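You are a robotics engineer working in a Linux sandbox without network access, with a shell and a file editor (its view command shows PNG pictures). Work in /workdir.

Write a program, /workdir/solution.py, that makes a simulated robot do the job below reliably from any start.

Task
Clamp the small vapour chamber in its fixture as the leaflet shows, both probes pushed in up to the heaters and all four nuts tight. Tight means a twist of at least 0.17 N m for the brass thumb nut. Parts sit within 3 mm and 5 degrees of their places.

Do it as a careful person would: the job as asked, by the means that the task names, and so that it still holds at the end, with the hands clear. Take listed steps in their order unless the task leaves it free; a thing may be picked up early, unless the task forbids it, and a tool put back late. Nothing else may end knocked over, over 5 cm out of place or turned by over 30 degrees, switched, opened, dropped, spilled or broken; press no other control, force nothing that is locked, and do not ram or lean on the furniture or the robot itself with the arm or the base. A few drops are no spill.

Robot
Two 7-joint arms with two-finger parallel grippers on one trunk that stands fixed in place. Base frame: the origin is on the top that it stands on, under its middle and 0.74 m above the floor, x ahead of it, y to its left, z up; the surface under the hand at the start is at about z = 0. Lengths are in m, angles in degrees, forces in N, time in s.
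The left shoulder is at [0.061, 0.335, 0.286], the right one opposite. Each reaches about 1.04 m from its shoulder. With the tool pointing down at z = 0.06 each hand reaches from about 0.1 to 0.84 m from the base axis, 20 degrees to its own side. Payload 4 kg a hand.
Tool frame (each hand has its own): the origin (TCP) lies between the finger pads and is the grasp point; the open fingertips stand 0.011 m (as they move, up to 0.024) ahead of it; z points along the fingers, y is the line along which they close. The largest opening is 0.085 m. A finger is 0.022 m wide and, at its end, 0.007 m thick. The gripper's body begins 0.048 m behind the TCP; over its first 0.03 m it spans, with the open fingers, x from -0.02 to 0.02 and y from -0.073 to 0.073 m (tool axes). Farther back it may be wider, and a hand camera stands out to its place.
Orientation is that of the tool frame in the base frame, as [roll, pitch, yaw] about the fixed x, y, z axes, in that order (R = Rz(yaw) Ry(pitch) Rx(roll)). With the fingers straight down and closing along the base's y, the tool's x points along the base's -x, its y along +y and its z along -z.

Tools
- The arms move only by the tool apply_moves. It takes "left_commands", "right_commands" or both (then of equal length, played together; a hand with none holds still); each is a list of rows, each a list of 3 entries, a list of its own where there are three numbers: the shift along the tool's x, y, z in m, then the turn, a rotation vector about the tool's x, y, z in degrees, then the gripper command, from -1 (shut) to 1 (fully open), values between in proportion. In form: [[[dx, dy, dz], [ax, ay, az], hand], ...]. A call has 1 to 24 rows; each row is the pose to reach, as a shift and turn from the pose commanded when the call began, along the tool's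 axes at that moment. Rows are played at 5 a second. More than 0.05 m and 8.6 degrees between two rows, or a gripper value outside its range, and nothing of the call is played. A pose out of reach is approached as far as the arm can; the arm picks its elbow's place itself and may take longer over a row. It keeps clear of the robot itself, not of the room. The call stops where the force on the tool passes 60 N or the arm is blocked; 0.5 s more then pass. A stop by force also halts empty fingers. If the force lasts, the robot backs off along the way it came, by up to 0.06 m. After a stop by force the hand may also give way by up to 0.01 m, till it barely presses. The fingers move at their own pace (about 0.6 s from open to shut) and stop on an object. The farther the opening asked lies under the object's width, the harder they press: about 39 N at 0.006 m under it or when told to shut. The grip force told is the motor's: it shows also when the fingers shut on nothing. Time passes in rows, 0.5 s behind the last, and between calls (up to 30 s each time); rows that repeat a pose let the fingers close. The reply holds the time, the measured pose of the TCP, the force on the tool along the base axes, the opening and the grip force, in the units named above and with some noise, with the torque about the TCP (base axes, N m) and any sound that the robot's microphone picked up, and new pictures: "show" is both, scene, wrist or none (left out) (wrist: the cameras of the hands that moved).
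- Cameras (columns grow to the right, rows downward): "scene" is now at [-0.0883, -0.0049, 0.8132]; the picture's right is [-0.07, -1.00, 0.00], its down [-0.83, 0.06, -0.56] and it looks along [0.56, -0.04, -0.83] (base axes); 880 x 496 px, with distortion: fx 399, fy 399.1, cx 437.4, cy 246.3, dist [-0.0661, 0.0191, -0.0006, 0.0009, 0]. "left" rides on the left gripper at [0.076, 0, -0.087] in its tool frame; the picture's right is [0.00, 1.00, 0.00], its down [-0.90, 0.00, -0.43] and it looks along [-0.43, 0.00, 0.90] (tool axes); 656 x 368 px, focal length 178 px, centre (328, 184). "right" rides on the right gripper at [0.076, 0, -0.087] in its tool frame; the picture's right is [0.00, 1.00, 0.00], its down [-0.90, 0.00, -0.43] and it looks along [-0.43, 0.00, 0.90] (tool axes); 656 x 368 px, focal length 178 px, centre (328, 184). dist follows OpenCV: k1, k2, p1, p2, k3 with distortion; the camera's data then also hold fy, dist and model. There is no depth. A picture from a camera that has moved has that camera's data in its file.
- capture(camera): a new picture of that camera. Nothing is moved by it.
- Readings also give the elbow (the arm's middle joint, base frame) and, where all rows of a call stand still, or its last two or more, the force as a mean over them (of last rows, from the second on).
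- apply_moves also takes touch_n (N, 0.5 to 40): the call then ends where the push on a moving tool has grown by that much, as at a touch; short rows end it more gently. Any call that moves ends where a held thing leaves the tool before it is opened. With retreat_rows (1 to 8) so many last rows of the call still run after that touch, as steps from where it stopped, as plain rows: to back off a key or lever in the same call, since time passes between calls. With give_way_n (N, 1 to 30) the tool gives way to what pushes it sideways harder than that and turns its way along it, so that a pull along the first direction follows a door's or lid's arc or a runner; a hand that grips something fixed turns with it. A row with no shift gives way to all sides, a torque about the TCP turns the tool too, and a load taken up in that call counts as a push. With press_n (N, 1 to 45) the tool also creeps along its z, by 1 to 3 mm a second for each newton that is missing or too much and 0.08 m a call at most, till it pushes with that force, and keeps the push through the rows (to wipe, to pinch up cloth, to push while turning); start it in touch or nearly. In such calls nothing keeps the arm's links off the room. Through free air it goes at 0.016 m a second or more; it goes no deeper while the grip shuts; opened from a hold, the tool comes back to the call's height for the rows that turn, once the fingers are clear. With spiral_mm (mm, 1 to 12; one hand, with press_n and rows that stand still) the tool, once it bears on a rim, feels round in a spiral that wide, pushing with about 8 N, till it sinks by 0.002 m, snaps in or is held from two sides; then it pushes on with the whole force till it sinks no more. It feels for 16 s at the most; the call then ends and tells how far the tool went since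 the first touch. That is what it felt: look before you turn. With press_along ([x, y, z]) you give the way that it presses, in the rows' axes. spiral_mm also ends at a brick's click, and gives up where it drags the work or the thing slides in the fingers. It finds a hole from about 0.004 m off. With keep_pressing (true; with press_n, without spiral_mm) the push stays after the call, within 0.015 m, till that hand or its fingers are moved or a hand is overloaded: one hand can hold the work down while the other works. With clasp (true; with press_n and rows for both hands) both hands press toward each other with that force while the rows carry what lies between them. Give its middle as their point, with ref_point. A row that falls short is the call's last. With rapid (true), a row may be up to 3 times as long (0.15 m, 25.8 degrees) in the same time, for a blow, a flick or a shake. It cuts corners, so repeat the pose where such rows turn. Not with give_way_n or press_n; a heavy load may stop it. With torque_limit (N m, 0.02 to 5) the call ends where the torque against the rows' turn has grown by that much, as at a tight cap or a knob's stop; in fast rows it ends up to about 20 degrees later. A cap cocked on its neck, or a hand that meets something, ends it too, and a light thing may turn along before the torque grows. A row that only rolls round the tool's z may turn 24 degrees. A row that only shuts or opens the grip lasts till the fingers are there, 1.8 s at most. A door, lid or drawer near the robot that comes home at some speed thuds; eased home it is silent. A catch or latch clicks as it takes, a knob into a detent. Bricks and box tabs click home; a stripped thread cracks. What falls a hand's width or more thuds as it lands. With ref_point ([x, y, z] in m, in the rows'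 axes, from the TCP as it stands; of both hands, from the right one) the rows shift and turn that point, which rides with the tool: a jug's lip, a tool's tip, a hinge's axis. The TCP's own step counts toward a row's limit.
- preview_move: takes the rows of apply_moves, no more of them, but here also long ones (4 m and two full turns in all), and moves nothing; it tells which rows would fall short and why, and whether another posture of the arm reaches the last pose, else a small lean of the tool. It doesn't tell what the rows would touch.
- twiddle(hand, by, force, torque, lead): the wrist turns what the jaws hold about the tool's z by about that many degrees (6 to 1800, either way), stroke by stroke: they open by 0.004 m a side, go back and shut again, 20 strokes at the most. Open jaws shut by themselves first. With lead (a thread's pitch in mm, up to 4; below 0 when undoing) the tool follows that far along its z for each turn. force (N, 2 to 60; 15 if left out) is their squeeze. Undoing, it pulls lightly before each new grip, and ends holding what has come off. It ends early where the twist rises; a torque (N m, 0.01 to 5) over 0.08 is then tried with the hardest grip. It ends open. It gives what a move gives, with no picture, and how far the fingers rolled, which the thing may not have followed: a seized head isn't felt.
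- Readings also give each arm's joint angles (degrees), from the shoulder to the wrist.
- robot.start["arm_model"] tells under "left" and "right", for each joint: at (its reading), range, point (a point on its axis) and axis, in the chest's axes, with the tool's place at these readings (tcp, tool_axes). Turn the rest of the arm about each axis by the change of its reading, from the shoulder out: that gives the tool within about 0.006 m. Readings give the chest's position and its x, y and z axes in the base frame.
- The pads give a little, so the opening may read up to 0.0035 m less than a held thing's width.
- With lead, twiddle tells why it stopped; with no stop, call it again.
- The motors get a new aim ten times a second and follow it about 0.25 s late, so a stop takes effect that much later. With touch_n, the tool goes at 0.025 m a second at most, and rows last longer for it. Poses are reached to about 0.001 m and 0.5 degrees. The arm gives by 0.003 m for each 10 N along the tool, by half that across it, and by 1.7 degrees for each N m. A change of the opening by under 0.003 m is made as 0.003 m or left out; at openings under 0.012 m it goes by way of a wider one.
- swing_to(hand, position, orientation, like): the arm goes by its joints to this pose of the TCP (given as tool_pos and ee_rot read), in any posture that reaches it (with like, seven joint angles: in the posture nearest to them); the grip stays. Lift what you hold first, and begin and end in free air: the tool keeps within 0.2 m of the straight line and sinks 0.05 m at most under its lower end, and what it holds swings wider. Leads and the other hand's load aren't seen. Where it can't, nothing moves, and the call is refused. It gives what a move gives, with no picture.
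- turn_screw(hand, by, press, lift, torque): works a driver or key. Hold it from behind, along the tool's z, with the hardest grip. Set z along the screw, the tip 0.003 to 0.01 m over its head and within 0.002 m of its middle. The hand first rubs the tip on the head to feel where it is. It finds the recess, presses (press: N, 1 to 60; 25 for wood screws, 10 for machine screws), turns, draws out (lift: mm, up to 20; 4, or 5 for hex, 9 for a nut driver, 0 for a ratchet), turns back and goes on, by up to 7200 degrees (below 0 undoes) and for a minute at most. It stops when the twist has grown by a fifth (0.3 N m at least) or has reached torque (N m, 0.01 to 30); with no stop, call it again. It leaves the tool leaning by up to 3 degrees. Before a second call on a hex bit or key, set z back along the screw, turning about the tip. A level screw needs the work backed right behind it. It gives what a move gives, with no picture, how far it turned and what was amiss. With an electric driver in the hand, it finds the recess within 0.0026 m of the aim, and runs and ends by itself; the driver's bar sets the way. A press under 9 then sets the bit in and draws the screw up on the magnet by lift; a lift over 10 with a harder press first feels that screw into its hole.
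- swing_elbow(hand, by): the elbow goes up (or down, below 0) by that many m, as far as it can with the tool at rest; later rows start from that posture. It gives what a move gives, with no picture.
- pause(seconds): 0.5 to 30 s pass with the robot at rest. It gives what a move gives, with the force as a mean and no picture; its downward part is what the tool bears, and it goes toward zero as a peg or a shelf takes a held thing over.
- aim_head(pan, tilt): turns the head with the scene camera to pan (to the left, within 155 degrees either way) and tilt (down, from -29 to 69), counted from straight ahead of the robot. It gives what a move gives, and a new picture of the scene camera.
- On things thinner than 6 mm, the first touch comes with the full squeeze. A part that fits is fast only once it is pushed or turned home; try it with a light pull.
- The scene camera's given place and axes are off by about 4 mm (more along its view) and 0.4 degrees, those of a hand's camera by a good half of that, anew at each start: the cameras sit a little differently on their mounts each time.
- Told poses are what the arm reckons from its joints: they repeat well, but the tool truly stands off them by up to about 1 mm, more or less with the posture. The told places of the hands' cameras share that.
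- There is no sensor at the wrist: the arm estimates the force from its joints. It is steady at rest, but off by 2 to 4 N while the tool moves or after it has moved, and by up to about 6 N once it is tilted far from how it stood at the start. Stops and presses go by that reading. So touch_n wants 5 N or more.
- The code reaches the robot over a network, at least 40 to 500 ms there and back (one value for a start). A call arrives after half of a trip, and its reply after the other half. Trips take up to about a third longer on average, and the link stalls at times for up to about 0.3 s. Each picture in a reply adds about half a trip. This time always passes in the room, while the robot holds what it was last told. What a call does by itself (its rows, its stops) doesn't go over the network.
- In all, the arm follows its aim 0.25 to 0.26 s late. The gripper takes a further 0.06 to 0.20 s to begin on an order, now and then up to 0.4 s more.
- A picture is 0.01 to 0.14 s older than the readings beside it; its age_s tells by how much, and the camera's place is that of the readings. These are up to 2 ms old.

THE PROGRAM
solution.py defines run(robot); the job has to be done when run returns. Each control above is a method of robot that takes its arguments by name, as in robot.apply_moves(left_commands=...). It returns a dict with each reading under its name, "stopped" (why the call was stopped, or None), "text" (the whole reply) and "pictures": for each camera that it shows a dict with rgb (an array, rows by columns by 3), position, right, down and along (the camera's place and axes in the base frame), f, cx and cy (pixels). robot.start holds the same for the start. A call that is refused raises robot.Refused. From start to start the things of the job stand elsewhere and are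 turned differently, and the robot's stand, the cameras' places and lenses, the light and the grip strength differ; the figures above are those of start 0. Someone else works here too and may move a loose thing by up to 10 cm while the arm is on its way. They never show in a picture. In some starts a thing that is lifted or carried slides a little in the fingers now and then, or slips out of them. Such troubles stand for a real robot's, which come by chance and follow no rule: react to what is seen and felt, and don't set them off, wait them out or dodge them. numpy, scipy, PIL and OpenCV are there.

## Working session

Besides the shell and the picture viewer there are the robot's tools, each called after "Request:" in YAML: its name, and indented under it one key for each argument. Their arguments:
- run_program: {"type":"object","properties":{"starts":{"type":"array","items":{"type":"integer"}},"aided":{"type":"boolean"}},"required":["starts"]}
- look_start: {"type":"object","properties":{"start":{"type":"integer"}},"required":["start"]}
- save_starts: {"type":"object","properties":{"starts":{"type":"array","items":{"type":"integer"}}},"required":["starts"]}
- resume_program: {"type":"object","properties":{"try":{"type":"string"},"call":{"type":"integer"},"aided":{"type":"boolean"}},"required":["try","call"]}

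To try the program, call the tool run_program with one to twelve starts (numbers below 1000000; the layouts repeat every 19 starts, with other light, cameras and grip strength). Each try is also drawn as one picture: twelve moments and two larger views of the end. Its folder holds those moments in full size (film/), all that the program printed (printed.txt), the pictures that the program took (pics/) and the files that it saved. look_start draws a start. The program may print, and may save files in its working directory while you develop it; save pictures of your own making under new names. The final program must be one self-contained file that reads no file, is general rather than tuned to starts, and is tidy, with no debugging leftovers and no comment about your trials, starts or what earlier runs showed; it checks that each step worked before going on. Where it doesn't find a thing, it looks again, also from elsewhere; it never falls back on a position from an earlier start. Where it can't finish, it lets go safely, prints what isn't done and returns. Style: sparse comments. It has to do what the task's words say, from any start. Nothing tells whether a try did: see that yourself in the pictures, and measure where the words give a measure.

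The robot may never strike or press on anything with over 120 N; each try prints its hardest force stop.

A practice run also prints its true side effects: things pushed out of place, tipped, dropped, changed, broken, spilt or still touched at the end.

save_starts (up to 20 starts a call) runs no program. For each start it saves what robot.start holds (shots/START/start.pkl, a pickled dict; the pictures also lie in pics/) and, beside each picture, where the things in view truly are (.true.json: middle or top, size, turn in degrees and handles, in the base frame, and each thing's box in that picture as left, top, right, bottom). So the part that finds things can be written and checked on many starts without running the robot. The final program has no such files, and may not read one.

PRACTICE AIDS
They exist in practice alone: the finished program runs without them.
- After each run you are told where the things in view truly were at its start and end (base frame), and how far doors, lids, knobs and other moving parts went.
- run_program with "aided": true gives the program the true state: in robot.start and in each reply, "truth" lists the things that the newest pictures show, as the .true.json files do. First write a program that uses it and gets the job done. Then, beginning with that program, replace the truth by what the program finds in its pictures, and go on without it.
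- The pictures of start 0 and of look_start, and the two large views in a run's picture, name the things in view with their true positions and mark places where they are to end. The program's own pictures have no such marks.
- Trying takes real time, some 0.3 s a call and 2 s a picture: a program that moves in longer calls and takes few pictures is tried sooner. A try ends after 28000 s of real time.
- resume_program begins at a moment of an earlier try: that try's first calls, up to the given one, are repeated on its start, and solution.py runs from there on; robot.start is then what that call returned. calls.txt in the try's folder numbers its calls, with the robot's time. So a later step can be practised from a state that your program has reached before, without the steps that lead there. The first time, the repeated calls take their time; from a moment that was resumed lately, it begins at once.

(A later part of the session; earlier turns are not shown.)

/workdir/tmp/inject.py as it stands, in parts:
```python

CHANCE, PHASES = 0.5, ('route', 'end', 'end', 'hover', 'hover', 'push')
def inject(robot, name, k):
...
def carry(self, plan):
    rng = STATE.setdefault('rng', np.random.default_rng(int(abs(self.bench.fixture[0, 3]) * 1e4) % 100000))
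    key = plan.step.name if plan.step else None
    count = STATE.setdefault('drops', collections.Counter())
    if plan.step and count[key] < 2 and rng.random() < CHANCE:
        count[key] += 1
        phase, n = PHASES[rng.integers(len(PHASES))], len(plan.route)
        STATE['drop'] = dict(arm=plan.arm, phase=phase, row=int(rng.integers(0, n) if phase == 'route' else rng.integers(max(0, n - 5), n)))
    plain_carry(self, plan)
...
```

```bash
cd /workdir; cat build.sh mk.sh; diff tmp/final_v13.py core.py
```

```text
#!/bin/sh
cd /workdir; cat src/[a-z]_*.py > core.py
#!/bin/sh
# dev build: core + harness
cd /workdir; sh build.sh; cat core.py tmp/harness.py $1 > solution.py; python3 -c "import solution"
1190a1191
>         self.corners = corners(hand(self.opening)).reshape(-1, 3)
1230a1232,1238
> def leans(poses, grasp):
>     """The slants of a grasp on a part in these poses; infinite where the hand would reach below the mat."""
>     tools = poses @ grasp.offset
>     lowest = (tools[:, 2, :3] @ grasp.corners.T).min(1) + tools[:, 2, 3]
>     return np.where(lowest > -0.8, slant(tools), np.inf)
> 
> 
1233,1236c1241,1245
<     picks, puts = twins(part.kind, part.pose), twins(part.kind, stance)
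<     ways = [(grasp.cost + (lean + slant(puts @ grasp.offset).min()) / 8, grasp, pick)
<             for grasp in rough_grasps(part.kind) for pick, lean in zip(picks, slant(picks @ grasp.offset)) if lean < np.inf]
<     return sorted((way for way in ways if way[0] < np.inf), key=lambda way: way[0])
---
>     picks, puts = twins(part.kind, part.pose), twins(part.kind, at_height(stance, rest_height(part.kind, stance)))
>     ways = [(grasp.cost + (lean + put) / 8, grasp, pick)
>             for grasp in rough_grasps(part.kind) if (put := leans(puts, grasp).min()) < np.inf
>             for pick, lean in zip(picks, leans(picks, grasp)) if lean < np.inf]
>     return sorted(ways, key=lambda way: way[0])
1585c1594
<         self.disturbed, self.jammed = False, None
---
>         self.disturbed, self.jammed, self.resorts = False, None, []
1813,1814c1822,1824
<         """Poses on the mat for a part in that stance, such that the work can go on from there."""
<         for spot in itertools.islice(self.bench.free_spots(part), 0, None, 4):
---
>         """Poses on the mat for a part in that stance, such that the work can go on from there. No spot is tried twice running."""
>         spots = (spot for spot in self.bench.free_spots(part) if all(norm((spot - other)[:2]) > 70 for other in self.resorts[-4:]))
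>         for spot in itertools.islice(spots, 0, None, 4):
1903,1904c1913,1914
<         """Forgets the false sightings and the poses that did not work."""
<         self.bench.duds, self.jammed = [], None
---
>         """Forgets the false sightings and the poses and spots that did not work."""
>         self.bench.duds, self.jammed, self.resorts = [], None, []
2039c2049,2052
<         """Runs a nut down its stud till it is tight. Where the fingers slip before the full twist, a lesser one must show."""
---
>         """Runs a nut down its stud till it is tight. Where the fingers slip before the full twist, a lesser one must show.
> 
>         Near the seat the turns are short, so that slipping fingers do not wind the wrist round.
>         """
2043c2056,2057
<         for by, twist in [(900, TWISTS[0])] * round(thread / 2) + [(360, twist) for twist in TWISTS]:
---
>         twists = TWISTS[:1] * round(thread / 3) + TWISTS
>         for by, twist in [(900, TWISTS[0])] * int(thread / 3) + [(120, twist) for twist in twists for _ in range(3)]:
2056a2071
>         self.resorts.append(plan.place[:3, 3])
```

```bash
cd /workdir; sed -i 's/^CHANCE, PHASES = 0.5,/CHANCE, PHASES = 0.2,/' tmp/inject.py; sed -i 's/count\[key\] < 2 and/count[key] < 1 and/' tmp/inject.py; sh mk.sh tmp/inject.py; cat tmp/harness.py | head -70
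```

```text
import pickle, time, sys, traceback
np.set_printoptions(precision=1, suppress=True, linewidth=200)
LOG, STATE = [], {'t': 0.0, 'n': 0}
def print(*a):
    import builtins; builtins.print(*a); say('PRINT', *a)
def say(*a):
    import builtins
    with open('trace.txt', 'a') as f: builtins.print(f"{STATE['n']:4d} {STATE['t']:6.1f}", *a, file=f)
def rel(a, b):
    d = inv(a) @ b
    return np.r_[d[:3, 3], turn_between(np.eye(4), d)]
def brief(x):
    if isinstance(x, Arm): return x.side[0].upper()
    if isinstance(x, Step): return x.name
    if isinstance(x, Part): return f'{x.kind}{x.spot} y{yaw_of(x.pose):.0f} t{tilt_of(x.pose):.0f} s{x.score:.2f} p{x.pixel:.1f}' + 'S' * bool(x.studied)
    if isinstance(x, Plan): return f'<{brief(x.arm)} c{x.cost:.1f} {brief(x.part)} w{x.grasp.width} t{slant(x.pick@x.grasp.offset):.0f},{slant(x.place@x.grasp.offset):.0f} {x.step.name if x.step else "via"+brief(x.place)}{" ENTERED"*x.entered}>'
    if isinstance(x, np.ndarray) and x.shape == (4, 4): return f'{x[:3, 3]}y{yaw_of(x):.0f}t{tilt_of(x):.0f}'
    if isinstance(x, np.ndarray) and x.size < 8: return str(x)
    if isinstance(x, (str, int, float, bool, np.bool_, type(None))): return str(x)[:12]
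    return ''
class Spy:
    def __init__(self, robot): self.r = robot; self.start = robot.start; self.Refused = robot.Refused
    def __getattr__(self, name):
        def call(**k):
            STATE['n'] += 1
            try: r = STATE.get('inject', lambda r, name, k: None)(self.r, name, k) or getattr(self.r, name)(**k)
            except self.r.Refused as e:
                say('REFUSED', name, str(e)[:200]); raise
            STATE['t'] = r.get('time', STATE['t']); STATE['reply'] = r
            odd = {a: b for a, b in r.items() if not a.startswith(('left', 'right', 'chest', 'head', 'time', 'text', 'pictures', 'truth', 'stopped', 'taken'))}
            if name == 'preview_move':
                if 'every row' not in r['text']: say('PREVIEW', r['text'][:220].replace('\n', ' '))
            elif r.get('stopped') or odd:
                s = 'left' if 'left_commands' in k or k.get('hand') == 'left' else 'right'
                if not ('touch_n' in k and 'as was asked' in str(r['stopped']) and not odd):
                    say('  .', name, str(r.get('stopped'))[:160], str(odd)[:300], r.get(s + '_tool_pos'), r.get(s + '_force'), r.get(s + '_moment'), r.get(s + '_gripper_width'))
            if name in ('swing_to', 'aim_head'): say('  .', name, k)
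            return r
        return call
def traced(cls, name, after=None):
    f = getattr(cls, name)
    def g(self, *a, **k):
        t0 = time.process_time()
        try: r = f(self, *a, **k)
        except Trouble as e:
            say('TROUBLE in', name, e); raise
        text = after(self, r, *a) if after else ' '.join(map(brief, a)) + ' -> ' + brief(r)
        if text: say(name, text, f'cpu{time.process_time() - t0:.0f}' * (time.process_time() - t0 > 3))
        return r
    setattr(cls, name, g)
def logged(self, view):
    job = STATE['job']; fr = sys._getframe(2); names = []
    plan = None
    while fr:
        if fr.f_code.co_name not in ('g', 'look', 'call'): names.append(fr.f_code.co_name)
        plan = plan or fr.f_locals.get('plan')
        fr = fr.f_back
    LOG.append(dict(tag='/'.join(names[:4]), n=STATE['n'], side=self.side, told=view.tool @ CAMERA, pose=view.pose, tool=view.tool, width=self.width,
                    truth=STATE['reply'].get('truth'), fixture=job.bench.fixture, leaflet=job.bench.leaflet, done=[s.name for s in job.bench.done],
                    loose=[(p.kind, p.pose, p.score, p.pixel, p.studied) for p in job.bench.loose],
                    plan=plan and dict(kind=plan.part.kind, pick=plan.pick, place=plan.place, held=plan.held.copy(), step=plan.step and plan.step.name)))
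    pickle.dump(LOG, open('log.pkl', 'wb'))
def census(job):
    return ' '.join(f'{k}:' + ','.join(f'{p.score:.1f}' for p in job.bench.candidates(k) if p.score > 0.25) for k in NEEDED)
def instrument():
    traced(Arm, 'look', logged)
    traced(Arm, 'feel', lambda s, r, goal, *a: norm(rel(goal, s.pose)[:3]) > 4.2 and f'{rel(goal, s.pose)} F{s.reply[s.side + "_force"]}')
    traced(Job, 'gauge', lambda s, r, arm: f'{brief(arm)} {brief(s.bench.fixture)} leaflet {brief(s.bench.leaflet)} mount {np.median(arm.mounts, 0)} {census(s)}')
```

Request:
run_program:
  starts: [707,712,700,701,702,703,704,706,708,709]
  aided: true

```text
start 707: the program ran to its end; ended at 2279 s after 900 calls; force stops 0; side effects: none; picture: runs/060_start707/film.png
truly, at the start (base frame, m): heater cradle middle [0.238, 0.166, 0.009], turned 37.0 degrees; copper heater middle [0.477, 0.159, 0.012], turned 47.0 degrees; thermocouple probe middle [0.219, -0.154, 0.008], turned 140.0 degrees; copper heater middle [0.341, 0.469, 0.012], turned 96.0 degrees; thermocouple probe middle [0.203, -0.297, 0.008], turned 22.0 degrees; small vapour chamber middle [0.382, 0.215, 0.014], turned -97.0 degrees; flanged heat sink middle [0.556, 0.328, 0.016], turned 11.0 degrees; spacer sleeve middle [0.45, -0.194, 0.013], turned 88.0 degrees; spacer sleeve middle [0.45, -0.234, 0.013], turned 2.0 degrees; spacer sleeve middle [0.223, -0.027, 0.013], turned -63.0 degrees; spacer sleeve middle [0.416, -0.45, 0.013], turned -101.0 degrees; brass thumb nut middle [0.478, -0.075, 0.009], turned 35.0 degrees; brass thumb nut middle [0.368, -0.338, 0.009], turned 159.0 degrees; brass thumb nut middle [0.391, -0.187, 0.009], turned -57.0 degrees; brass thumb nut middle [0.33, -0.243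, 0.009], turned 58.0 degrees; test stack leaflet middle [0.612, -0.005, 0.133], turned -91.0 degrees
truly, at the end (base frame, m): heater cradle middle [0.37, 0.01, 0.021], turned 90.0 degrees; thermocouple probe middle [0.321, 0.03, 0.02], turned -90.0 degrees; thermocouple probe middle [0.321, -0.01, 0.02], turned -90.0 degrees; small vapour chamber middle [0.37, 0.004, 0.043], turned -89.0 degrees; flanged heat sink middle [0.37, 0.011, 0.061], turned 90.0 degrees; spacer sleeve middle [0.398, -0.052, 0.066], turned 88.0 degrees; spacer sleeve middle [0.398, 0.072, 0.066], turned 25.0 degrees; spacer sleeve middle [0.341, 0.072, 0.066], turned -68.0 degrees; spacer sleeve middle [0.342, -0.053, 0.066], turned -41.0 degrees; brass thumb nut middle [0.342, 0.072, 0.088], turned 47.0 degrees; brass thumb nut middle [0.342, -0.052, 0.088], turned -175.0 degrees; brass thumb nut middle [0.398, -0.052, 0.088], turned -56.0 degrees; brass thumb nut middle [0.398, 0.072, 0.088], turned 70.0 degrees
Trying again: the part has slipped out of the fingers.
Trying again: the part has slipped out of the fingers.
Trying again: the part has slipped out of the fingers.
Trying again: the part has slipped out of the fingers.
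Trying again: the part has slipped out of the fingers.
Trying again: the part has slipped out of the fingers.
Trying again: the part has slipped out of the fingers.
The stack is built and clamped.

start 712: the program ran to its end; ended at 3414 s after 1289 calls; force stops 0; side effects: none; picture: runs/060_start712/film.png
truly, at the start (base frame, m): heater cradle middle [0.9, 0.09, 0.009], turned 70.0 degrees; copper heater middle [0.724, -0.187, 0.012], turned -160.0 degrees; thermocouple probe middle [0.338, 0.128, 0.008], turned 18.0 degrees; copper heater middle [0.676, 0.107, 0.012], turned 100.0 degrees; thermocouple probe middle [0.058, -0.125, 0.008], turned 85.0 degrees; small vapour chamber middle [0.683, -0.005, 0.002], turned 150.0 degrees; flanged heat sink middle [0.833, -0.114, 0.016], turned 65.0 degrees; spacer sleeve middle [0.562, -0.16, 0.013], turned -123.0 degrees; spacer sleeve middle [0.171, -0.053, 0.013], turned -153.0 degrees; spacer sleeve middle [0.256, -0.067, 0.013], turned -178.0 degrees; spacer sleeve middle [0.128, -0.062, 0.013], turned 114.0 degrees; brass thumb nut middle [0.228, -0.116, 0.009], turned -96.0 degrees; brass thumb nut middle [0.43, 0.166, 0.009], turned -68.0 degrees; brass thumb nut middle [0.372, -0.068, 0.009], turned 101.0 degrees; brass thumb nut middle [0.391, 0.034, 0.009], turned -78.0 degrees; test stack leaflet middle [0.474, -0.304, 0.133], turned 177.0 degrees
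truly, at the end (base frame, m): thermocouple probe middle [0.53, -0.021, 0.02], turned -180.0 degrees; thermocouple probe middle [0.49, -0.021, 0.02], turned -180.0 degrees; flanged heat sink middle [0.511, -0.07, 0.061], turned 180.0 degrees; spacer sleeve middle [0.572, -0.042, 0.066], turned -32.0 degrees; spacer sleeve middle [0.571, -0.098, 0.066], turned -168.0 degrees; spacer sleeve middle [0.448, -0.098, 0.066], turned 137.0 degrees; spacer sleeve middle [0.448, -0.041, 0.066], turned 68.0 degrees; brass thumb nut middle [0.448, -0.042, 0.088], turned -174.0 degrees; brass thumb nut middle [0.572, -0.098, 0.088], turned -102.0 degrees; brass thumb nut middle [0.448, -0.098, 0.088], turned 104.0 degrees; brass thumb nut middle [0.572, -0.042, 0.088], turned -79.0 degrees; wiring chart middle [0.51, -0.561, 0.133], turned 0.0 degrees; test stack leaflet middle [0.474, -0.309, 0.133], turned 178.0 degrees
Trying again: the part has slipped out of the fingers.
Trying again: the part has slipped out of the fingers.
Trying again: the right arm was stopped on its way.
Trying again: the part has slipped out of the fingers.
The stack is built and clamped.

start 700: the program ran to its end; ended at 1877 s after 693 calls; force stops 0; side effects: none; picture: runs/060_start700/film.png
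truly, at the start (base frame, m): heater cradle middle [0.187, 0.034, 0.009], turned 102.0 degrees; copper heater middle [0.259, 0.315, 0.012], turned -100.0 degrees; thermocouple probe middle [0.351, -0.198, 0.008], turned 175.0 degrees; copper heater middle [0.325, 0.235, 0.012], turned 79.0 degrees; thermocouple probe middle [0.193, -0.207, 0.008], turned 160.0 degrees; small vapour chamber middle [0.447, 0.193, 0.002], turned -112.0 degrees; flanged heat sink middle [0.526, 0.387, 0.016], turned 84.0 degrees; spacer sleeve middle [0.468, -0.171, 0.013], turned -18.0 degrees; spacer sleeve middle [0.483, 0.111, 0.013], turned -55.0 degrees; spacer sleeve middle [0.381, -0.343, 0.013], turned -87.0 degrees; spacer sleeve middle [0.313, -0.427, 0.013], turned -168.0 degrees; brass thumb nut middle [0.404, -0.128, 0.009], turned 151.0 degrees; brass thumb nut middle [0.472, -0.025, 0.009], turned -94.0 degrees; brass thumb nut middle [0.286, -0.34, 0.009], turned 151.0 degrees; brass thumb nut middle [0.378, -0.292, 0.009], turned 148.0 degrees; test stack leaflet middle [0.614, 0.01, 0.133], turned -90.0 degrees
truly, at the end (base frame, m): heater cradle middle [0.37, 0.01, 0.021], turned 90.0 degrees; thermocouple probe middle [0.321, 0.03, 0.02], turned -90.0 degrees; thermocouple probe middle [0.321, -0.01, 0.02], turned -90.0 degrees; flanged heat sink middle [0.37, 0.01, 0.061], turned 90.0 degrees; spacer sleeve middle [0.399, -0.052, 0.066], turned -9.0 degrees; spacer sleeve middle [0.341, 0.072, 0.066], turned -69.0 degrees; spacer sleeve middle [0.398, 0.072, 0.066], turned -87.0 degrees; spacer sleeve middle [0.342, -0.052, 0.066], turned -121.0 degrees; brass thumb nut middle [0.398, -0.052, 0.088], turned 156.0 degrees; brass thumb nut middle [0.342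, 0.072, 0.088], turned -91.0 degrees; brass thumb nut middle [0.342, -0.052, 0.088], turned 151.0 degrees; brass thumb nut middle [0.398, 0.072, 0.088], turned -178.0 degrees
Trying again: the part has slipped out of the fingers.
Trying again: the part has slipped out of the fingers.
Trying again: the part has slipped out of the fingers.
Trying again: the part has slipped out of the fingers.
The stack is built and clamped.

start 701: the program ran to its end; ended at 2555 s after 801 calls; force stops 0; side effects: none; picture: runs/060_start701/film.png
truly, at the start (base frame, m): heater cradle middle [0.133, -0.054, 0.009], turned 81.0 degrees; copper heater middle [0.254, 0.059, 0.012], turned 42.0 degrees; thermocouple probe middle [0.304, -0.225, 0.008], turned -91.0 degrees; copper heater middle [0.248, 0.004, 0.012], turned -25.0 degrees; thermocouple probe middle [0.365, -0.52, 0.008], turned -66.0 degrees; small vapour chamber middle [0.439, 0.075, 0.002], turned -116.0 degrees; flanged heat sink middle [0.541, 0.293, 0.016], turned -135.0 degrees; spacer sleeve middle [0.437, -0.319, 0.013], turned -27.0 degrees; spacer sleeve middle [0.459, -0.41, 0.013], turned -167.0 degrees; spacer sleeve middle [0.355, -0.355, 0.013], turned -8.0 degrees; spacer sleeve middle [0.256, -0.36, 0.013], turned 180.0 degrees; brass thumb nut middle [0.452, -0.081, 0.009], turned -160.0 degrees; brass thumb nut middle [0.234, -0.137, 0.009], turned -139.0 degrees; brass thumb nut middle [0.226, -0.29, 0.009], turned -19.0 degrees; brass thumb nut middle [0.403, -0.242, 0.009], turned -48.0 degrees; test stack leaflet middle [0.605, -0.065, 0.133], turned -89.0 degrees
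truly, at the end (base frame, m): heater cradle middle [0.371, -0.089, 0.021], turned 90.0 degrees; thermocouple probe middle [0.321, -0.069, 0.02], turned 90.0 degrees; thermocouple probe middle [0.321, -0.11, 0.02], turned -90.0 degrees; flanged heat sink middle [0.369, -0.09, 0.061], turned 90.0 degrees; spacer sleeve middle [0.398, -0.151, 0.066], turned -4.0 degrees; spacer sleeve middle [0.342, -0.151, 0.066], turned -46.0 degrees; spacer sleeve middle [0.342, -0.028, 0.066], turned 35.0 degrees; spacer sleeve middle [0.398, -0.028, 0.066], turned -91.0 degrees; brass thumb nut middle [0.342, -0.028, 0.088], turned -173.0 degrees; brass thumb nut middle [0.398, -0.028, 0.088], turned -153.0 degrees; brass thumb nut middle [0.342, -0.152, 0.088], turned 13.0 degrees; brass thumb nut middle [0.398, -0.152, 0.088], turned -61.0 degrees
Trying again: the part has slipped out of the fingers.
Trying again: the part has slipped out of the fingers.
Trying again: the part has slipped out of the fingers.
The stack is built and clamped.

start 702: the program ran to its end; ended at 1863 s after 654 calls; force stops 0; side effects: none; picture: runs/060_start702/film.png
truly, at the start (base frame, m): heater cradle middle [0.214, 0.047, 0.009], turned -6.0 degrees; copper heater middle [0.469, 0.188, 0.012], turned 62.0 degrees; thermocouple probe middle [0.536, -0.33, 0.008], turned -109.0 degrees; copper heater middle [0.464, 0.046, 0.012], turned 79.0 degrees; thermocouple probe middle [0.456, -0.155, 0.008], turned 131.0 degrees; small vapour chamber middle [0.394, 0.139, 0.015], turned -103.0 degrees; flanged heat sink middle [0.392, 0.296, 0.016], turned 177.0 degrees; spacer sleeve middle [0.477, -0.07, 0.013], turned -140.0 degrees; spacer sleeve middle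 [0.365, -0.357, 0.013], turned 92.0 degrees; spacer sleeve middle [0.274, -0.234, 0.013], turned 37.0 degrees; spacer sleeve middle [0.246, -0.32, 0.013], turned -50.0 degrees; brass thumb nut middle [0.359, -0.503, 0.009], turned -156.0 degrees; brass thumb nut middle [0.211, -0.254, 0.009], turned -42.0 degrees; brass thumb nut middle [0.319, -0.556, 0.009], turned 119.0 degrees; brass thumb nut middle [0.171, -0.398, 0.009], turned 6.0 degrees; test stack leaflet middle [0.609, -0.052, 0.133], turned -89.0 degrees
truly, at the end (base frame, m): heater cradle middle [0.37, -0.09, 0.021], turned -90.0 degrees; thermocouple probe middle [0.321, -0.11, 0.02], turned -90.0 degrees; thermocouple probe middle [0.321, -0.07, 0.02], turned -90.0 degrees; flanged heat sink middle [0.37, -0.091, 0.061], turned 90.0 degrees; spacer sleeve middle [0.342, -0.028, 0.066], turned -140.0 degrees; spacer sleeve middle [0.342, -0.151, 0.066], turned 121.0 degrees; spacer sleeve middle [0.398, -0.152, 0.066], turned 53.0 degrees; spacer sleeve middle [0.398, -0.028, 0.066], turned -50.0 degrees; brass thumb nut middle [0.398, -0.028, 0.088], turned -110.0 degrees; brass thumb nut middle [0.342, -0.028, 0.088], turned -26.0 degrees; brass thumb nut middle [0.342, -0.152, 0.088], turned 172.0 degrees; brass thumb nut middle [0.398, -0.152, 0.088], turned -29.0 degrees
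The probe 1 is not found in its seat.
The stack is built and clamped.

start 703: the program ran to its end; ended at 2888 s after 1287 calls; force stops 0; side effects: none; picture: runs/060_start703/film.png
truly, at the start (base frame, m): heater cradle middle [0.624, 0.157, 0.009], turned -161.0 degrees; copper heater middle [0.693, -0.185, 0.012], turned 174.0 degrees; thermocouple probe middle [0.349, 0.038, 0.008], turned 49.0 degrees; copper heater middle [0.925, -0.048, 0.012], turned 72.0 degrees; thermocouple probe middle [0.192, -0.032, 0.008], turned -65.0 degrees; small vapour chamber middle [0.683, 0.009, 0.002], turned -152.0 degrees; flanged heat sink middle [0.788, -0.274, 0.016], turned -72.0 degrees; spacer sleeve middle [0.214, 0.123, 0.013], turned -36.0 degrees; spacer sleeve middle [0.211, 0.048, 0.013], turned -14.0 degrees; spacer sleeve middle [0.521, 0.115, 0.013], turned -80.0 degrees; spacer sleeve middle [0.395, 0.148, 0.013], turned -21.0 degrees; brass thumb nut middle [0.162, -0.209, 0.009], turned 17.0 degrees; brass thumb nut middle [0.146, -0.107, 0.009], turned 130.0 degrees; brass thumb nut middle [0.231, -0.131, 0.009], turned -53.0 degrees; brass thumb nut middle [0.291, -0.108, 0.009], turned -14.0 degrees; test stack leaflet middle [0.42, -0.272, 0.133], turned 180.0 degrees
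truly, at the end (base frame, m): thermocouple probe middle [0.531, -0.021, 0.02], turned 180.0 degrees; thermocouple probe middle [0.49, -0.021, 0.02], turned 180.0 degrees; flanged heat sink middle [0.511, -0.07, 0.061], turned 0.0 degrees; spacer sleeve middle [0.448, -0.041, 0.066], turned 61.0 degrees; spacer sleeve middle [0.571, -0.098, 0.066], turned -84.0 degrees; spacer sleeve middle [0.572, -0.041, 0.066], turned -114.0 degrees; spacer sleeve middle [0.448, -0.098, 0.066], turned -51.0 degrees; brass thumb nut middle [0.448, -0.042, 0.088], turned 2.0 degrees; brass thumb nut middle [0.572, -0.098, 0.088], turned 154.0 degrees; brass thumb nut middle [0.448, -0.098, 0.088], turned -83.0 degrees; brass thumb nut middle [0.572, -0.042, 0.088], turned -47.0 degrees; wiring chart middle [0.51, -0.561, 0.133], turned 0.0 degrees; test stack leaflet middle [0.42, -0.272, 0.133], turned 180.0 degrees
Trying again: the part has slipped out of the fingers.
Trying again: the part has slipped out of the fingers.
Trying again: the fingers closed to 36 mm on the chamber.
Trying again: the fingers closed to 36 mm on the chamber.
Trying again: the part has slipped out of the fingers.
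Trying again: the part has slipped out of the fingers.
Trying again: the part has slipped out of the fingers.
Trying again: the part has slipped out of the fingers.
Trying again: the part has slipped out of the fingers.
Trying again: the part has slipped out of the fingers.
The probe 1 is not found in its seat.
The stack is built and clamped.

start 704: the program ran to its end; ended at 2043 s after 921 calls; force stops 0; side effects: none; picture: runs/060_start704/film.png
truly, at the start (base frame, m): heater cradle middle [0.729, 0.073, 0.009], turned 151.0 degrees; copper heater middle [0.552, 0.145, 0.012], turned 167.0 degrees; thermocouple probe middle [0.103, -0.103, 0.008], turned 53.0 degrees; copper heater middle [0.594, 0.097, 0.012], turned 172.0 degrees; thermocouple probe middle [0.338, 0.168, 0.008], turned -141.0 degrees; small vapour chamber middle [0.744, -0.017, 0.002], turned 170.0 degrees; flanged heat sink middle [0.866, -0.177, 0.016], turned -165.0 degrees; spacer sleeve middle [0.425, 0.151, 0.013], turned -55.0 degrees; spacer sleeve middle [0.18, -0.262, 0.013], turned 103.0 degrees; spacer sleeve middle [0.465, 0.079, 0.013], turned -25.0 degrees; spacer sleeve middle [0.388, -0.139, 0.013], turned 25.0 degrees; brass thumb nut middle [0.175, -0.191, 0.009], turned -107.0 degrees; brass thumb nut middle [0.524, -0.175, 0.009], turned -121.0 degrees; brass thumb nut middle [0.219, -0.073, 0.009], turned 109.0 degrees; brass thumb nut middle [0.342, -0.159, 0.009], turned -80.0 degrees; test stack leaflet middle [0.522, -0.317, 0.133], turned -180.0 degrees
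truly, at the end (base frame, m): thermocouple probe middle [0.49, -0.021, 0.02], turned -180.0 degrees; thermocouple probe middle [0.53, -0.021, 0.02], turned -179.0 degrees; flanged heat sink middle [0.511, -0.07, 0.061], turned 180.0 degrees; spacer sleeve middle [0.572, -0.098, 0.066], turned -102.0 degrees; spacer sleeve middle [0.448, -0.042, 0.066], turned 87.0 degrees; spacer sleeve middle [0.572, -0.042, 0.066], turned -24.0 degrees; spacer sleeve middle [0.448, -0.098, 0.066], turned 34.0 degrees; brass thumb nut middle [0.448, -0.042, 0.088], turned -95.0 degrees; brass thumb nut middle [0.572, -0.042, 0.088], turned -137.0 degrees; brass thumb nut middle [0.572, -0.098, 0.088], turned 57.0 degrees; brass thumb nut middle [0.448, -0.098, 0.088], turned 122.0 degrees; wiring chart middle [0.51, -0.561, 0.133], turned 0.0 degrees; test stack leaflet middle [0.522, -0.317, 0.133], turned -180.0 degrees
Trying again: the part has slipped out of the fingers.
Trying again: the part has slipped out of the fingers.
Trying again: the part has slipped out of the fingers.
The stack is built and clamped.

start 706: the program ran to its end; ended at 2466 s after 777 calls; force stops 0; side effects: none; picture: runs/060_start706/film.png
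truly, at the start (base frame, m): heater cradle middle [0.186, 0.18, 0.009], turned -50.0 degrees; copper heater middle [0.122, -0.022, 0.012], turned 2.0 degrees; thermocouple probe middle [0.453, -0.544, 0.008], turned 60.0 degrees; copper heater middle [0.379, -0.027, 0.012], turned -151.0 degrees; thermocouple probe middle [0.152, -0.185, 0.008], turned 145.0 degrees; small vapour chamber middle [0.245, 0.062, 0.002], turned -106.0 degrees; flanged heat sink middle [0.489, 0.205, 0.016], turned -109.0 degrees; spacer sleeve middle [0.413, 0.025, 0.013], turned -52.0 degrees; spacer sleeve middle [0.419, -0.092, 0.013], turned -89.0 degrees; spacer sleeve middle [0.411, -0.344, 0.013], turned 152.0 degrees; spacer sleeve middle [0.305, -0.382, 0.013], turned 22.0 degrees; brass thumb nut middle [0.186, -0.266, 0.009], turned 117.0 degrees; brass thumb nut middle [0.276, -0.291, 0.009], turned 169.0 degrees; brass thumb nut middle [0.227, -0.426, 0.009], turned -40.0 degrees; brass thumb nut middle [0.262, -0.352, 0.009], turned -74.0 degrees; test stack leaflet middle [0.564, -0.131, 0.133], turned -89.0 degrees
truly, at the end (base frame, m): heater cradle middle [0.321, -0.14, 0.021], turned -90.0 degrees; thermocouple probe middle [0.271, -0.16, 0.02], turned -90.0 degrees; thermocouple probe middle [0.271, -0.12, 0.02], turned -90.0 degrees; flanged heat sink middle [0.321, -0.14, 0.061], turned -90.0 degrees; spacer sleeve middle [0.348, -0.078, 0.066], turned -52.0 degrees; spacer sleeve middle [0.292, -0.078, 0.066], turned -115.0 degrees; spacer sleeve middle [0.348, -0.202, 0.066], turned -178.0 degrees; spacer sleeve middle [0.292, -0.202, 0.066], turned 111.0 degrees; brass thumb nut middle [0.348, -0.078, 0.088], turned 133.0 degrees; brass thumb nut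 middle [0.292, -0.078, 0.088], turned 168.0 degrees; brass thumb nut middle [0.292, -0.202, 0.088], turned -25.0 degrees; brass thumb nut middle [0.348, -0.202, 0.088], turned -76.0 degrees
Trying again: the part has slipped out of the fingers.
The stack is built and clamped.

start 708: the program ran to its end; ended at 2536 s after 884 calls; force stops 0; side effects: none; picture: runs/060_start708/film.png
truly, at the start (base frame, m): heater cradle middle [0.13, -0.027, 0.009], turned -60.0 degrees; copper heater middle [0.418, 0.216, 0.012], turned -102.0 degrees; thermocouple probe middle [0.199, 0.116, 0.008], turned 89.0 degrees; copper heater middle [0.086, 0.091, 0.012], turned 107.0 degrees; thermocouple probe middle [0.422, -0.053, 0.008], turned -26.0 degrees; small vapour chamber middle [0.419, 0.107, 0.002], turned -91.0 degrees; flanged heat sink middle [0.248, 0.339, 0.016], turned -135.0 degrees; spacer sleeve middle [0.351, -0.263, 0.013], turned -99.0 degrees; spacer sleeve middle [0.168, -0.375, 0.013], turned -10.0 degrees; spacer sleeve middle [0.319, -0.37, 0.013], turned -52.0 degrees; spacer sleeve middle [0.44, -0.423, 0.013], turned 117.0 degrees; brass thumb nut middle [0.152, -0.297, 0.009], turned 88.0 degrees; brass thumb nut middle [0.493, -0.433, 0.009], turned -121.0 degrees; brass thumb nut middle [0.179, -0.197, 0.009], turned 0.0 degrees; brass thumb nut middle [0.229, -0.358, 0.009], turned -4.0 degrees; test stack leaflet middle [0.568, -0.054, 0.133], turned -88.0 degrees
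truly, at the end (base frame, m): heater cradle middle [0.321, -0.09, 0.021], turned -90.0 degrees; thermocouple probe middle [0.271, -0.11, 0.02], turned -90.0 degrees; thermocouple probe middle [0.271, -0.07, 0.02], turned -90.0 degrees; flanged heat sink middle [0.321, -0.09, 0.061], turned -90.0 degrees; spacer sleeve middle [0.292, -0.028, 0.066], turned -55.0 degrees; spacer sleeve middle [0.348, -0.028, 0.066], turned 35.0 degrees; spacer sleeve middle [0.348, -0.152, 0.066], turned -7.0 degrees; spacer sleeve middle [0.292, -0.152, 0.066], turned -168.0 degrees; brass thumb nut middle [0.348, -0.028, 0.088], turned 103.0 degrees; brass thumb nut middle [0.292, -0.152, 0.088], turned -92.0 degrees; brass thumb nut middle [0.292, -0.028, 0.088], turned -16.0 degrees; brass thumb nut middle [0.348, -0.152, 0.088], turned -2.0 degrees
Trying again: the part has slipped out of the fingers.
Trying again: the nut 1 does not go in.
The stack is built and clamped.

start 709: the program ran to its end; ended at 2144 s after 785 calls; force stops 0; side effects: none; picture: runs/060_start709/film.png
truly, at the start (base frame, m): heater cradle middle [0.202, 0.136, 0.009], turned -125.0 degrees; copper heater middle [0.272, 0.401, 0.012], turned 112.0 degrees; thermocouple probe middle [0.317, -0.159, 0.008], turned 170.0 degrees; copper heater middle [0.308, 0.255, 0.012], turned -153.0 degrees; thermocouple probe middle [0.4, -0.153, 0.008], turned 15.0 degrees; small vapour chamber middle [0.451, 0.174, 0.002], turned -90.0 degrees; flanged heat sink middle [0.428, 0.361, 0.016], turned -16.0 degrees; spacer sleeve middle [0.303, -0.299, 0.013], turned -100.0 degrees; spacer sleeve middle [0.328, 0.154, 0.013], turned 135.0 degrees; spacer sleeve middle [0.213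, -0.179, 0.013], turned 161.0 degrees; spacer sleeve middle [0.436, 0.013, 0.013], turned 40.0 degrees; brass thumb nut middle [0.361, -0.366, 0.009], turned 100.0 degrees; brass thumb nut middle [0.456, 0.071, 0.009], turned -77.0 degrees; brass thumb nut middle [0.496, -0.318, 0.009], turned -21.0 degrees; brass thumb nut middle [0.206, -0.127, 0.009], turned -5.0 degrees; test stack leaflet middle [0.61, 0.022, 0.133], turned -92.0 degrees
truly, at the end (base frame, m): heater cradle middle [0.37, 0.01, 0.021], turned -90.0 degrees; thermocouple probe middle [0.321, 0.03, 0.02], turned -90.0 degrees; thermocouple probe middle [0.321, -0.009, 0.02], turned -90.0 degrees; flanged heat sink middle [0.37, 0.01, 0.061], turned -90.0 degrees; spacer sleeve middle [0.342, -0.052, 0.066], turned -84.0 degrees; spacer sleeve middle [0.398, 0.072, 0.066], turned 154.0 degrees; spacer sleeve middle [0.399, -0.052, 0.066], turned 158.0 degrees; spacer sleeve middle [0.342, 0.072, 0.066], turned -5.0 degrees; brass thumb nut middle [0.342, -0.052, 0.088], turned 133.0 degrees; brass thumb nut middle [0.342, 0.072, 0.088], turned -91.0 degrees; brass thumb nut middle [0.398, 0.072, 0.088], turned 9.0 degrees; brass thumb nut middle [0.398, -0.052, 0.088], turned 10.0 degrees
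Trying again: the heater 2 does not go in.
Trying again: the part has slipped out of the fingers.
Trying again: the part has slipped out of the fingers.
The stack is built and clamped.
```

```bash
cd /workdir; grep -n "PRINT" runs/060_start702/trace.txt runs/060_start703/trace.txt runs/060_start712/trace.txt | cut -c1-200
```

```text
runs/060_start702/trace.txt:138: 605 1793.6 PRINT The probe 1 is not found in its seat.
runs/060_start702/trace.txt:152: 651 1858.8 PRINT The stack is built and clamped.
runs/060_start703/trace.txt:10:  94  167.2 PRINT Trying again: the part has slipped out of the fingers.
runs/060_start703/trace.txt:19: 159  266.5 PRINT Trying again: the part has slipped out of the fingers.
runs/060_start703/trace.txt:51: 333  558.5 PRINT Trying again: the fingers closed to 36 mm on the chamber.
runs/060_start703/trace.txt:55: 362  610.2 PRINT Trying again: the fingers closed to 36 mm on the chamber.
runs/060_start703/trace.txt:69: 502  810.0 PRINT Trying again: the part has slipped out of the fingers.
runs/060_start703/trace.txt:79: 568  903.6 PRINT Trying again: the part has slipped out of the fingers.
runs/060_start703/trace.txt:89: 629  990.6 PRINT Trying again: the part has slipped out of the fingers.
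runs/060_start703/trace.txt:99: 699 1087.2 PRINT Trying again: the part has slipped out of the fingers.
runs/060_start703/trace.txt:114: 771 1185.0 PRINT Trying again: the part has slipped out of the fingers.
runs/060_start703/trace.txt:151: 970 1915.2 PRINT Trying again: the part has slipped out of the fingers.
runs/060_start703/trace.txt:231:1234 2816.4 PRINT The probe 1 is not found in its seat.
runs/060_start703/trace.txt:242:1276 2881.1 PRINT The stack is built and clamped.
runs/060_start712/trace.txt:19: 147  234.2 PRINT Trying again: the part has slipped out of the fingers.
runs/060_start712/trace.txt:81: 559 1051.2 PRINT Trying again: the part has slipped out of the fingers.
runs/060_start712/trace.txt:99: 747 1326.7 PRINT Trying again: the right arm was stopped on its way.
runs/060_start712/trace.txt:108: 800 1411.7 PRINT Trying again: the part has slipped out of the fingers.
runs/060_start712/trace.txt:246:1285 3408.6 PRINT The stack is built and clamped.
```

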